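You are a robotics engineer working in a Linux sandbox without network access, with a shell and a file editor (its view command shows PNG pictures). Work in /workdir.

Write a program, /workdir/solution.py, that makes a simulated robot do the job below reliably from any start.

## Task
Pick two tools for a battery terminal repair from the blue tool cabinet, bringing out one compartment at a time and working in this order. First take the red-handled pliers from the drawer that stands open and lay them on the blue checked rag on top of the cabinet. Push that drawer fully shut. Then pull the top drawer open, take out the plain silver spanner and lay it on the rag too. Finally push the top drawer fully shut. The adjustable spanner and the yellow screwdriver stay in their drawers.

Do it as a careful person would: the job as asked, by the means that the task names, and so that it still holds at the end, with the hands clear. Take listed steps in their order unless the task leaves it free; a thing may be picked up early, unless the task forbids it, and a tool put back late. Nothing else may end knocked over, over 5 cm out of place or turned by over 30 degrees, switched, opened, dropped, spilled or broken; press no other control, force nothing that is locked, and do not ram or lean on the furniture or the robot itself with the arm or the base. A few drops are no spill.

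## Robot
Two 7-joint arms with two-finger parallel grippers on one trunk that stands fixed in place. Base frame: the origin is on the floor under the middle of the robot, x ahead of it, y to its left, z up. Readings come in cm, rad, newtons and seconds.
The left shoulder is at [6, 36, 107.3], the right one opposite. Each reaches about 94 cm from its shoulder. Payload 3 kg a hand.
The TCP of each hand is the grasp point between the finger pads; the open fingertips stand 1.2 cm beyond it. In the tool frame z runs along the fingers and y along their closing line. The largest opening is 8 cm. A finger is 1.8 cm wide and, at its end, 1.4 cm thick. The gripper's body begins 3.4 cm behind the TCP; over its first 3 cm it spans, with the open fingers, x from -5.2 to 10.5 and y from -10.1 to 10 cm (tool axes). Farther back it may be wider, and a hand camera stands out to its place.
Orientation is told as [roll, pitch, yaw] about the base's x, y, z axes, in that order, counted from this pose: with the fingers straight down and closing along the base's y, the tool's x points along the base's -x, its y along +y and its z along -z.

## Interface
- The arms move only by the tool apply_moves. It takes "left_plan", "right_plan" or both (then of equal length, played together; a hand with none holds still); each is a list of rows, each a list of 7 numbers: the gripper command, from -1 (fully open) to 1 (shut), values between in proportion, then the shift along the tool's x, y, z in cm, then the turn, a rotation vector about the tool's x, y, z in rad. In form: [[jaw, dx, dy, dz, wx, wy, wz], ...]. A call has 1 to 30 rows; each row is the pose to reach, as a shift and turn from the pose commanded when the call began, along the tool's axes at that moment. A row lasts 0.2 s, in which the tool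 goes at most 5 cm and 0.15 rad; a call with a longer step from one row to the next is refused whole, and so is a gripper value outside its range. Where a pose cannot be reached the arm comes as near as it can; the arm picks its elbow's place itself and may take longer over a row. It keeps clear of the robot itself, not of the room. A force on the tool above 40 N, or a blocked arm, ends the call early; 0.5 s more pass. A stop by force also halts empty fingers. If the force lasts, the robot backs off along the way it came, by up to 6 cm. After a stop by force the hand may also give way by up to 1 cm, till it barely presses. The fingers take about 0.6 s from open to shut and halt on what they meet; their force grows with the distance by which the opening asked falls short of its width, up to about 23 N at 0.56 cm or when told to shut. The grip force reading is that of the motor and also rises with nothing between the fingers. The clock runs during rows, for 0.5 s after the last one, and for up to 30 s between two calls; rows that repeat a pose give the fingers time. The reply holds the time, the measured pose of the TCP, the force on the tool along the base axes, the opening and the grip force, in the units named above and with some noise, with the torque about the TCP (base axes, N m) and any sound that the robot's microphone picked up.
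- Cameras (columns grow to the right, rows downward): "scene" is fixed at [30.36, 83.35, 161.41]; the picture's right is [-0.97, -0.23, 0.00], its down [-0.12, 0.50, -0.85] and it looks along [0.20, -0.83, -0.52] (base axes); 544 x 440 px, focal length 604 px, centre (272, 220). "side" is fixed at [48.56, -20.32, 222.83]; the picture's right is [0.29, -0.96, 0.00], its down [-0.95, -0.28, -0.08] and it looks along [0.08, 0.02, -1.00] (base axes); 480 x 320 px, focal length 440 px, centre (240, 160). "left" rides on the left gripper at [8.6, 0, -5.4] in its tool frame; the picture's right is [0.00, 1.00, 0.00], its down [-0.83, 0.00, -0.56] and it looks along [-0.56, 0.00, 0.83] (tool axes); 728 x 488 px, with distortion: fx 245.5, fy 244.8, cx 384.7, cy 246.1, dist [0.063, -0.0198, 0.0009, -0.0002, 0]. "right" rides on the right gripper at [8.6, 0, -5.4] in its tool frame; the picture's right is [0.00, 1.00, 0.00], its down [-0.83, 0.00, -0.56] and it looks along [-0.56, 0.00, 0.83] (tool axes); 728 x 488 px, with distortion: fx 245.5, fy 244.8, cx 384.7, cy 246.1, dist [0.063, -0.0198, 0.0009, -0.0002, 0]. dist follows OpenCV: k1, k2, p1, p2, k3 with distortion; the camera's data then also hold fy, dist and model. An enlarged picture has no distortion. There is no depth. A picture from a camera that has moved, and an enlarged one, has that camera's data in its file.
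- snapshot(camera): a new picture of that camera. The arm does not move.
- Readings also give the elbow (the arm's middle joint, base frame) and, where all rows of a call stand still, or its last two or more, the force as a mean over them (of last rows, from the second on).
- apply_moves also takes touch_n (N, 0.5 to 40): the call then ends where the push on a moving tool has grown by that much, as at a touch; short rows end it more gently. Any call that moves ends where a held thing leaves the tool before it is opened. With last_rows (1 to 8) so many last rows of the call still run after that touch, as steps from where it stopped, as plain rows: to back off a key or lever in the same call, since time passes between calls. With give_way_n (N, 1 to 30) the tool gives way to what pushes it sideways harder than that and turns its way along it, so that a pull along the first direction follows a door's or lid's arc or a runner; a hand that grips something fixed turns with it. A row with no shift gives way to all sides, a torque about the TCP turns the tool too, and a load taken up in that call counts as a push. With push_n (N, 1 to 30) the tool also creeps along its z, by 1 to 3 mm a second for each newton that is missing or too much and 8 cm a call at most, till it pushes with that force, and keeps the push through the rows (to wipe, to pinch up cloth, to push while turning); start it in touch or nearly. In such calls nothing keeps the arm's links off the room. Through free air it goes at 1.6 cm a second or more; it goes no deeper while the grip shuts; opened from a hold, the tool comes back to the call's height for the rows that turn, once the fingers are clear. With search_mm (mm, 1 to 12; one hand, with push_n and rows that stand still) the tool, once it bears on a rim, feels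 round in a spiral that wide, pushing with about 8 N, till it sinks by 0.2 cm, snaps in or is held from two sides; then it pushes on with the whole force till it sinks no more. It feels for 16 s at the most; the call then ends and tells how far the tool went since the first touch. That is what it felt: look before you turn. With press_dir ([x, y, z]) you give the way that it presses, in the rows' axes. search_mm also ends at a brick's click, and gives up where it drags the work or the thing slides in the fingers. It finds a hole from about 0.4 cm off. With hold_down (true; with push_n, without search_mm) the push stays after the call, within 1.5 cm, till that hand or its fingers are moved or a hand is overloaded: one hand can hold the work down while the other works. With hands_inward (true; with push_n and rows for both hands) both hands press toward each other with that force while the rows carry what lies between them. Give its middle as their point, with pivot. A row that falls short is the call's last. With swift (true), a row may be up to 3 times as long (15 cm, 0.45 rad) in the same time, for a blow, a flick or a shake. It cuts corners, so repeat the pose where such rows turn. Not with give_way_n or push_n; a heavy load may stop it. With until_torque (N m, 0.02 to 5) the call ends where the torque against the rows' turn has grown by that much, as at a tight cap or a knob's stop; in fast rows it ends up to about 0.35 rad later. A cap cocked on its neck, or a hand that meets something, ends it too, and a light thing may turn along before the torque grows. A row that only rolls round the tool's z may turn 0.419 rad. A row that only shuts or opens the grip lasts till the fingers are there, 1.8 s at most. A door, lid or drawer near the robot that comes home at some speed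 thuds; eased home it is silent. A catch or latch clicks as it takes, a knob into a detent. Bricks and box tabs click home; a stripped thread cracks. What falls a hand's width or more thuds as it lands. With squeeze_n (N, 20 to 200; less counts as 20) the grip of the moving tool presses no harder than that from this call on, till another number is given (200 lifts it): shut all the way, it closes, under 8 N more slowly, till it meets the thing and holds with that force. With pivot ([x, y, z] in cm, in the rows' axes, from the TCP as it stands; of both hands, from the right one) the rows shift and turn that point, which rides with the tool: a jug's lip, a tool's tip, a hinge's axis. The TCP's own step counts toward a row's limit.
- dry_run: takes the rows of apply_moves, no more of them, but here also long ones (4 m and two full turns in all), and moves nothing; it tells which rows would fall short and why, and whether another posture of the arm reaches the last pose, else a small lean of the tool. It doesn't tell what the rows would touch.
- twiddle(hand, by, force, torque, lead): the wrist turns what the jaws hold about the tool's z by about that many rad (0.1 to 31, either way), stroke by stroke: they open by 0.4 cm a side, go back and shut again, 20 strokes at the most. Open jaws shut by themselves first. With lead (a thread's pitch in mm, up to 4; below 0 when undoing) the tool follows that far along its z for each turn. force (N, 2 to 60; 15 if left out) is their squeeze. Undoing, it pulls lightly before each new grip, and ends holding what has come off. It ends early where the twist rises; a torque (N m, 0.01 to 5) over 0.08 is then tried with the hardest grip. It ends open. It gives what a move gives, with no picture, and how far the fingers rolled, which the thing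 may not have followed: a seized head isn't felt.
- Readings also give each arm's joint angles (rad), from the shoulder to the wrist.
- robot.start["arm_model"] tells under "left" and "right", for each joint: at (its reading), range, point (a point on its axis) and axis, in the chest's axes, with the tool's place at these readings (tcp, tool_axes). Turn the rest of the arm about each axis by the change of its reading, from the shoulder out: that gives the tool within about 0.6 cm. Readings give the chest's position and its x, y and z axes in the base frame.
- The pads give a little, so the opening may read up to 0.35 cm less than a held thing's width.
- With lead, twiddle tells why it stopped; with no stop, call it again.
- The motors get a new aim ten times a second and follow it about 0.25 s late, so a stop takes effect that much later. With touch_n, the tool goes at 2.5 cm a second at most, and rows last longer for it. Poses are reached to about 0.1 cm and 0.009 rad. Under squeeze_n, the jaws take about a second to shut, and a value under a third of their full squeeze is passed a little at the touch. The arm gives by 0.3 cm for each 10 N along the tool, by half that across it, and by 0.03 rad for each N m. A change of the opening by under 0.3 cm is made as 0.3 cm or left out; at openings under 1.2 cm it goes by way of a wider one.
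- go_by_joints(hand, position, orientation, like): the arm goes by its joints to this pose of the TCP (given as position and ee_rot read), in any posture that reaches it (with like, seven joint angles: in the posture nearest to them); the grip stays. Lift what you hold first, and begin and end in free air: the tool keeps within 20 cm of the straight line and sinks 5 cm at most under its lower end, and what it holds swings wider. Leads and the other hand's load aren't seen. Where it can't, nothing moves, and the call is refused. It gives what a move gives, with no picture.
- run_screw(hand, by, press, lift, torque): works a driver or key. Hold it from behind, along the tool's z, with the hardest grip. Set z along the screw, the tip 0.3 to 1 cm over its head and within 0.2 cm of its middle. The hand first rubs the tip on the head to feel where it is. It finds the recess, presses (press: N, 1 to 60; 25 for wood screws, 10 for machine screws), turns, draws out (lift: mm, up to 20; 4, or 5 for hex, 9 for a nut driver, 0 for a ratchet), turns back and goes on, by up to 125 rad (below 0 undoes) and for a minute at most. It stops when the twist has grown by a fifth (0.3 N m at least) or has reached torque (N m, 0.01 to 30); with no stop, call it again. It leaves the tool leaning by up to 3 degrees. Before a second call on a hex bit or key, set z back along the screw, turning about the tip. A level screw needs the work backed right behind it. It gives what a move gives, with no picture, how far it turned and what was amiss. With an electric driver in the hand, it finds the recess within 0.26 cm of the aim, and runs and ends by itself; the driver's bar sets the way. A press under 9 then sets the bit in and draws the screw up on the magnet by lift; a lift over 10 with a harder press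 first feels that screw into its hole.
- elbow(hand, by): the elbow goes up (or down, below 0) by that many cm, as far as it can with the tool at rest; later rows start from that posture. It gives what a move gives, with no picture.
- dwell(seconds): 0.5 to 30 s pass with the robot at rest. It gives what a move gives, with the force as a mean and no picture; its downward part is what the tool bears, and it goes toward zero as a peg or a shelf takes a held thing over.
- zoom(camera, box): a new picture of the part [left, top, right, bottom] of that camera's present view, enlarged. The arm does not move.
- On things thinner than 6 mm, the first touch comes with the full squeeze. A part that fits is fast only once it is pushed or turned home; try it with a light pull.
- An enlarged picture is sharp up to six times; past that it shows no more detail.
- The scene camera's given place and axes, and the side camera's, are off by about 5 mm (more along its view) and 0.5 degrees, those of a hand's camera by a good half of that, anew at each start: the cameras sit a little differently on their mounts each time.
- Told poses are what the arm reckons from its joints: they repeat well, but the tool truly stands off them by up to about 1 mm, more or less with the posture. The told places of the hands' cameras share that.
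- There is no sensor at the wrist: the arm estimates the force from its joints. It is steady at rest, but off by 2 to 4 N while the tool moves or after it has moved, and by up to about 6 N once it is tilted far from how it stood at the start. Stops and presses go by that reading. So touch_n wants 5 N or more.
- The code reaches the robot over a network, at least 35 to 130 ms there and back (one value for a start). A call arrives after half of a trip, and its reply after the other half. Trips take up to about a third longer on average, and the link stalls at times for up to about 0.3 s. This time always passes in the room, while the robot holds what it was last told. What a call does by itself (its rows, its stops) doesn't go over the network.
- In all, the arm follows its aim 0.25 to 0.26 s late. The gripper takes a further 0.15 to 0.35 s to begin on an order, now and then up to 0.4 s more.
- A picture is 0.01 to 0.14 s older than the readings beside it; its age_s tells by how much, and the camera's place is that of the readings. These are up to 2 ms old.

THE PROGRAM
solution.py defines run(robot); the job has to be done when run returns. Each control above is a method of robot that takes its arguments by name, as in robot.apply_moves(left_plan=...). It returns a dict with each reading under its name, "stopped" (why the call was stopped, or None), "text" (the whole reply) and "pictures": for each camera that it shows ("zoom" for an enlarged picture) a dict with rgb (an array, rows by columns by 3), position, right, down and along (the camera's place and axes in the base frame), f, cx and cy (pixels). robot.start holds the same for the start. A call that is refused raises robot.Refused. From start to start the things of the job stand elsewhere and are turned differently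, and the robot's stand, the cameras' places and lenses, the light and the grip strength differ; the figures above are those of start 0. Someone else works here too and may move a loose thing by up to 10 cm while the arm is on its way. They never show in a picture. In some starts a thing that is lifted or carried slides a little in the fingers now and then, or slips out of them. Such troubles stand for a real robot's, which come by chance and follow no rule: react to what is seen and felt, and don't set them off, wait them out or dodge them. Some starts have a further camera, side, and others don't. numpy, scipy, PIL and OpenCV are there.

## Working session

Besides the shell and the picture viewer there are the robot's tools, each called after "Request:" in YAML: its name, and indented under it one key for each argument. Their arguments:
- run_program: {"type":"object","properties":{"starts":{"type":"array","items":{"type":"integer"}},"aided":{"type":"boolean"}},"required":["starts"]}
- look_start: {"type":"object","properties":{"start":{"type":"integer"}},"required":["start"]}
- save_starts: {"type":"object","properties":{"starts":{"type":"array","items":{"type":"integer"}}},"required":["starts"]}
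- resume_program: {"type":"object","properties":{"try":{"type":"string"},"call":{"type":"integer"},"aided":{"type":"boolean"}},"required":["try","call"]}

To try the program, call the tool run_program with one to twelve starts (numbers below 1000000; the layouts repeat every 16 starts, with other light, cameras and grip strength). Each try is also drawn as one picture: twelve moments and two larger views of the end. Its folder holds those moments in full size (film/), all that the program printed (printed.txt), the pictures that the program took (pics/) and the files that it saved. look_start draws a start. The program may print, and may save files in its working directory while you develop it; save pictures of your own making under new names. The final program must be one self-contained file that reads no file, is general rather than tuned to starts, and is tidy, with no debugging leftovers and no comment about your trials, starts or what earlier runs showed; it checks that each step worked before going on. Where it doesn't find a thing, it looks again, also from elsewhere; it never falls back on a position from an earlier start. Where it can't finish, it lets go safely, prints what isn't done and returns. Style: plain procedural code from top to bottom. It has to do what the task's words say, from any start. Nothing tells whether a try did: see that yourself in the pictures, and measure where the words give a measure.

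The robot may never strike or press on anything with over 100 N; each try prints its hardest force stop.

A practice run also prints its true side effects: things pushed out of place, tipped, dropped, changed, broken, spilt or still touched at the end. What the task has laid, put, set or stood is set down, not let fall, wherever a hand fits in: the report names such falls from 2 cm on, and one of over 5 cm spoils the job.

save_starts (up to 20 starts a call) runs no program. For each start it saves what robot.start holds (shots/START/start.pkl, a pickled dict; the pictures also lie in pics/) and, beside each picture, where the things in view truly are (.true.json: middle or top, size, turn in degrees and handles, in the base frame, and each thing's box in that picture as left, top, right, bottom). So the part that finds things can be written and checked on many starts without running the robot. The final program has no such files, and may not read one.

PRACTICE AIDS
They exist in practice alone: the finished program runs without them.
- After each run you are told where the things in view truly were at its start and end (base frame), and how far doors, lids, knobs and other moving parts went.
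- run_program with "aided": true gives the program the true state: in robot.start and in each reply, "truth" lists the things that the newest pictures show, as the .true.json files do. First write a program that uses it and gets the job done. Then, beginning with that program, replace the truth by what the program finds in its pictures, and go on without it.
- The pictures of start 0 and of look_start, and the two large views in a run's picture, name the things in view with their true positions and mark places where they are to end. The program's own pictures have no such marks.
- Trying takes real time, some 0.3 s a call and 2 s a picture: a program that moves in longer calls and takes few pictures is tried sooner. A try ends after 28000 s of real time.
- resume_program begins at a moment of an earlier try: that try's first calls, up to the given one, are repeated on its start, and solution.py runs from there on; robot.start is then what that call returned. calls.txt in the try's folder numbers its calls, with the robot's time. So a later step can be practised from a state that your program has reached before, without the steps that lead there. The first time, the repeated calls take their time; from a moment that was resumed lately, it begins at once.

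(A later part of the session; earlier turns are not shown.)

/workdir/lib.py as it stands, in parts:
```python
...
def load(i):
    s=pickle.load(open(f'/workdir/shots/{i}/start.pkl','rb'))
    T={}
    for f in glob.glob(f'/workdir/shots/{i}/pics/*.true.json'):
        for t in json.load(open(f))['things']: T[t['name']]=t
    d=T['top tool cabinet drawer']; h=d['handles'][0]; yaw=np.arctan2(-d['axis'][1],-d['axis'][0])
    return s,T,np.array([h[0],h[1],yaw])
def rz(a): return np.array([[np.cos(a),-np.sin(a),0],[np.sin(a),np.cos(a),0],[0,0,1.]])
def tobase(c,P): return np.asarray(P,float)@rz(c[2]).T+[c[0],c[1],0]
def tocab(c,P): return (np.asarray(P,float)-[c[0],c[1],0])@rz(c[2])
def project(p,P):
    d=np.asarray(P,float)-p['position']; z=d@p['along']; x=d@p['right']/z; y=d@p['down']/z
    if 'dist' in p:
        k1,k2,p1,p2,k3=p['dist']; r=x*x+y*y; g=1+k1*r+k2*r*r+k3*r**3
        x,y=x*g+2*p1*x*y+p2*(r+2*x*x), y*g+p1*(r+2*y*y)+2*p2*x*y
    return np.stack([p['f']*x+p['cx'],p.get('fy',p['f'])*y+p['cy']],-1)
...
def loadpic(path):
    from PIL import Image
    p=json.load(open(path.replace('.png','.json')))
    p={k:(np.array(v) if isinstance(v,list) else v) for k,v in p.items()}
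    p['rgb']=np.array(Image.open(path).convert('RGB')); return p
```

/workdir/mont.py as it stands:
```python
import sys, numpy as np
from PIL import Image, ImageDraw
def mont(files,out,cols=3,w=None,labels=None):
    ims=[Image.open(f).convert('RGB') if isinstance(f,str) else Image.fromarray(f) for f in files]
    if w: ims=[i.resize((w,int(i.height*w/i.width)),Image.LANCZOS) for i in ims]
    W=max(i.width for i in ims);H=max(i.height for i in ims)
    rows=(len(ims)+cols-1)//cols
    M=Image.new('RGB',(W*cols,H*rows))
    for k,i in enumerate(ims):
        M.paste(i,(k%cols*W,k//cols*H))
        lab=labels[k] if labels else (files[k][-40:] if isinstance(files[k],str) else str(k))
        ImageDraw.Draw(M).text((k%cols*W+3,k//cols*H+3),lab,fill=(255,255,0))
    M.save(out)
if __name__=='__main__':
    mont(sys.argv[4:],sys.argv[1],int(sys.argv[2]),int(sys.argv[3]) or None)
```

View /workdir/tmp/a.png

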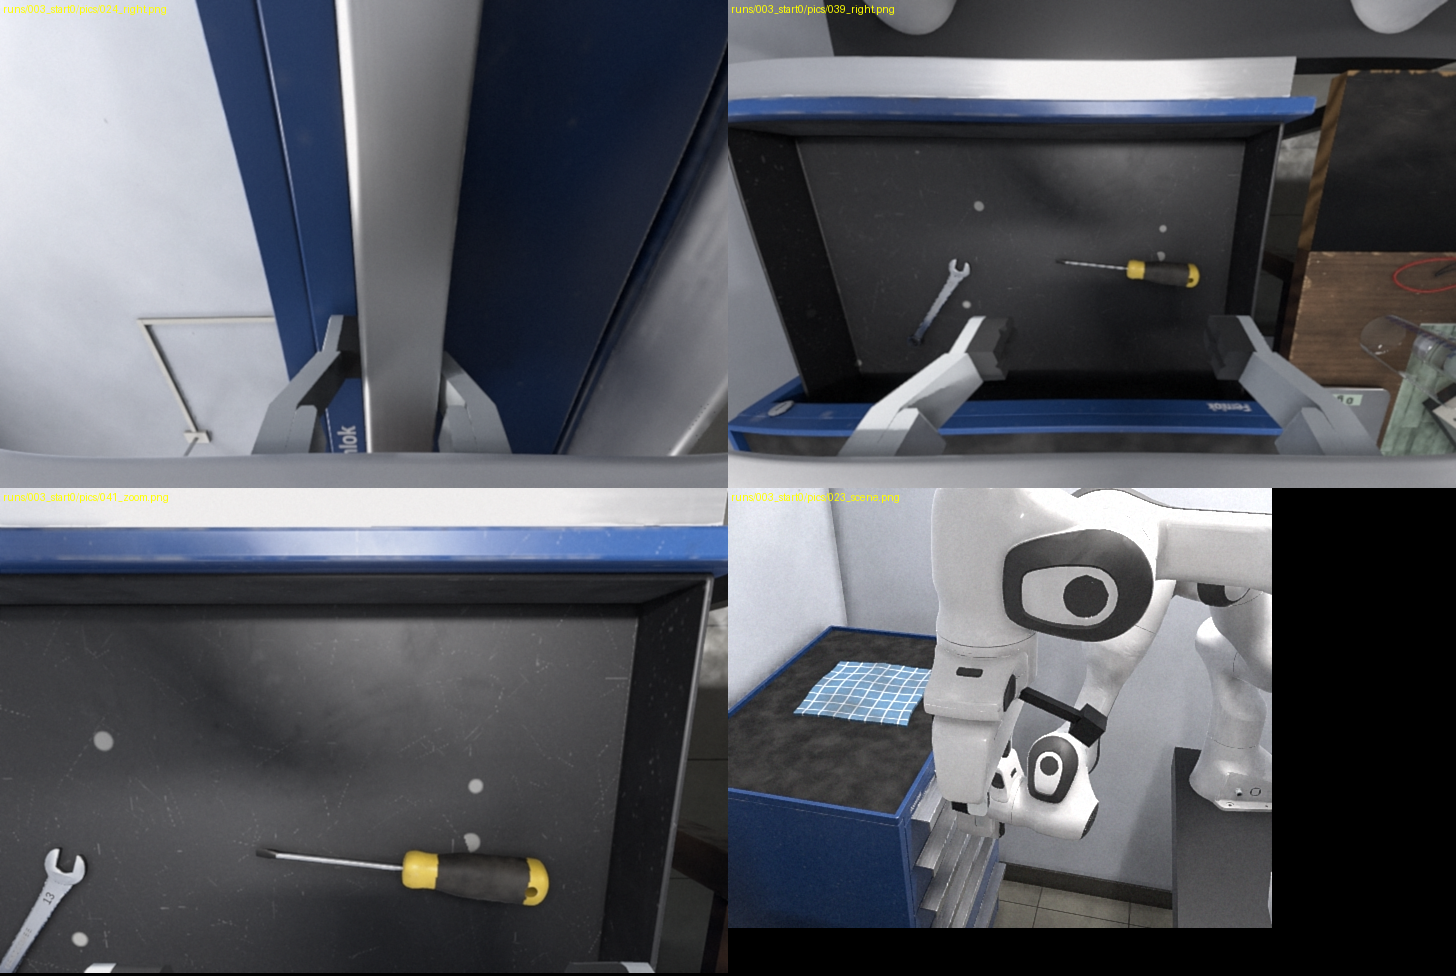

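```bash
cd /workdir; cat > t3.py <<'E'
from lib import *
from mont import mont
err=pickle.load(open('tmp/camerr.pkl','rb'))
def cam(i,n):
    s,T,c=load(i);p=dict(s['pictures'][n]);e=err[(i,n)];R=Ro.from_rotvec(np.radians(e[3:])).as_matrix()
    p['position']=p['position']+e[:3]
    for k in('right','down','along'):p[k]=R@p[k]
    return T,c,p
def ortho(p,c,yaw,z,S=50):
    u,v=np.meshgrid(np.arange(-11*S,11*S)/S,np.arange(4*S,-4*S,-1)/S)
    P=np.stack([u,v,0*u],-1)@rz(np.radians(yaw)).T+[c[0],c[1],z]
    q=(project(p,P)-.5).astype(np.float32);return cv2.remap(p['rgb'],q[...,0],q[...,1],cv2.INTER_CUBIC)
def grid(im,S=50):
    im=im.copy()
    for x in range(0,im.shape[1],S): im[::4,x]=(0,255,0) if x!=11*S else (255,255,0)
    for y in range(0,im.shape[0],S): im[y,::4]=(0,255,0) if y!=4*S else (255,255,0)
    return im
A=[]
for i in [0,1,2,3,6,10,11,12,16]:
    for n in ['left','right','side']:
        T,c,p=cam(i,n);t=T['pliers']
        if n=='left': A.append(ortho(p,t['centre'],t['yaw'],73.9))
m=np.median(A,0).astype(np.uint8)
p=loadpic('runs/003_start0/pics/039_right.png');z=loadpic('runs/003_start0/pics/041_zoom.png')
mont([grid(m),grid(ortho(p,[53.6,-33.4],145,84.2)),grid(ortho(z,[53.6,-33.4],145,84.2))],'tmp/a.png',1)
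E
python3 t3.py; tail -2 runs/003_start0/printed.txt | cut -c1-100
```

```text
[{'name': 'pliers', 'centre': [82.7, -6.2, 73.7], 'size': [17.3, 4.0, 1.6], 'yaw': 158.0, 'tilt': 1,
(485, 728, 3) {'position': array([ 34.92,  -5.97, 119.91]), 'right': array([-0.,  1., -0.]), 'down':
```

View /workdir/tmp/a.png

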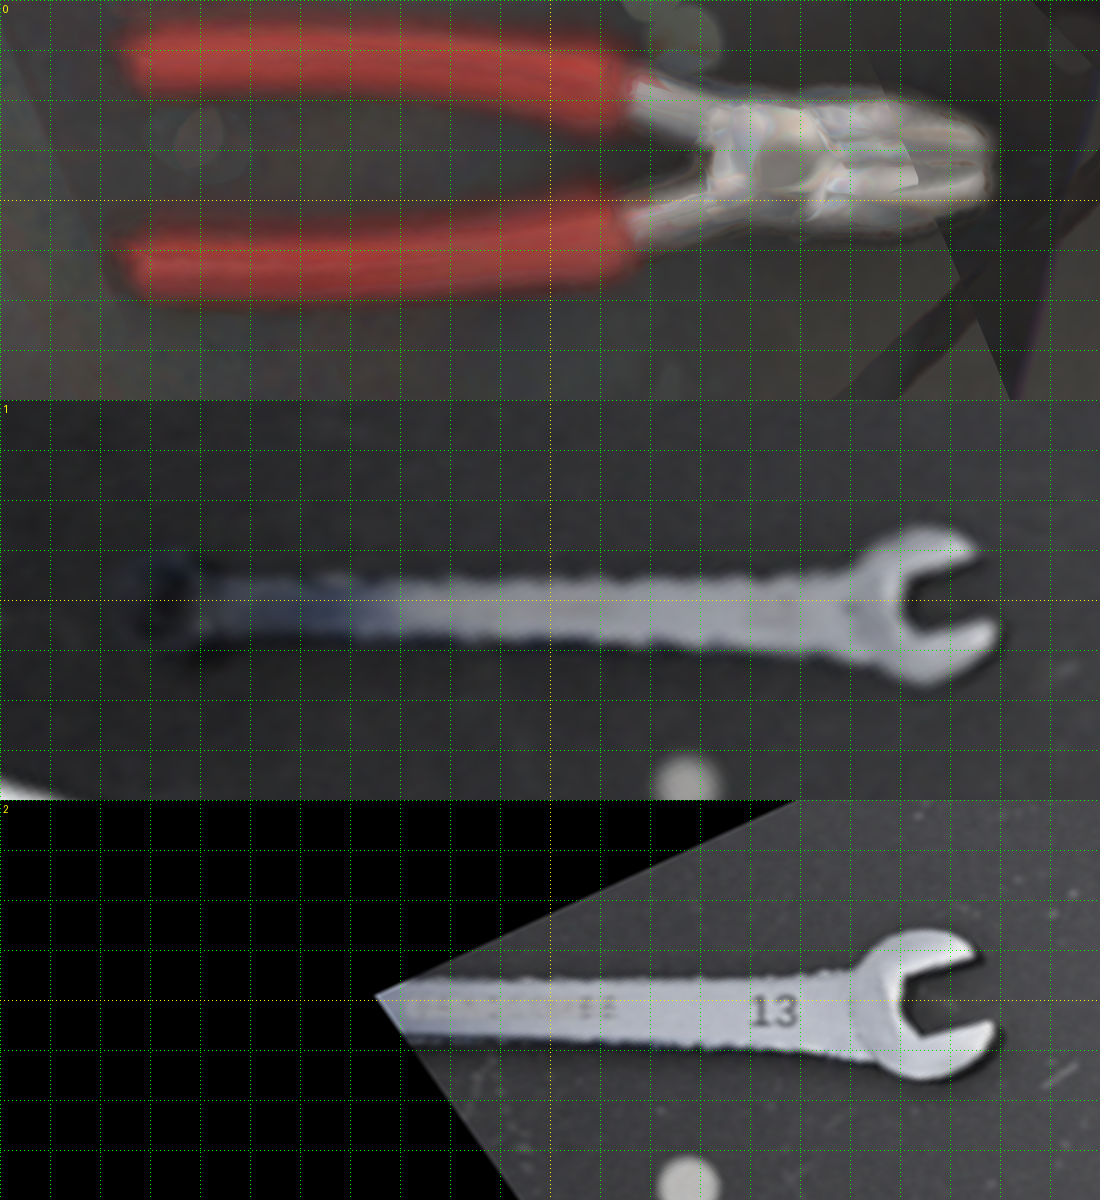

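```bash
cd /workdir; cat > t4.py <<'E'
exec(open('t3.py').read().split('A=[]')[0])
A=[];B=[]
for i in [0,1,2,3,6,10,11,12,16]:
    T,c,p=cam(i,'right');A.append(ortho(p,tobase(c,[-8.2,-13.9,0]),-88,73.7))
p=loadpic('runs/003_start0/pics/041_zoom.png')
a=np.median(A,0).astype(np.uint8)
R=[]
for i in [0,5,14]:
    T,c,q=cam(i,'side');u,v=np.meshgrid(np.arange(8,42,1/10.),np.arange(-21,13,1/10.),indexing='ij')
    w=(project(q,tobase(c,np.stack([u,v,0*u+96.3],-1)))-.5).astype(np.float32);im=cv2.remap(q['rgb'],w[...,0],w[...,1],cv2.INTER_CUBIC)
    k=tocab(c,T['blue checked rag']['corners']);print(k[:,:2].ravel());cv2.polylines(im,[np.int32((k[:,[1,0]]-[-21,8])*10)],True,(255,0,0));R.append(im)
mont([grid(a),grid(ortho(p,[47.5,-4.1],-95,85.2)),np.concatenate(R,1)],'tmp/a.png',1)
E
python3 t4.py
```

```text
[ 37.2 -15.4  36.    8.5  11.8   7.5  13.  -16.4]
[ 37.1 -15.4  36.    8.5  11.8   7.5  13.  -16.4]
[ 37.12 -15.34  35.92   8.49  11.81   7.42  13.01 -16.4 ]
```

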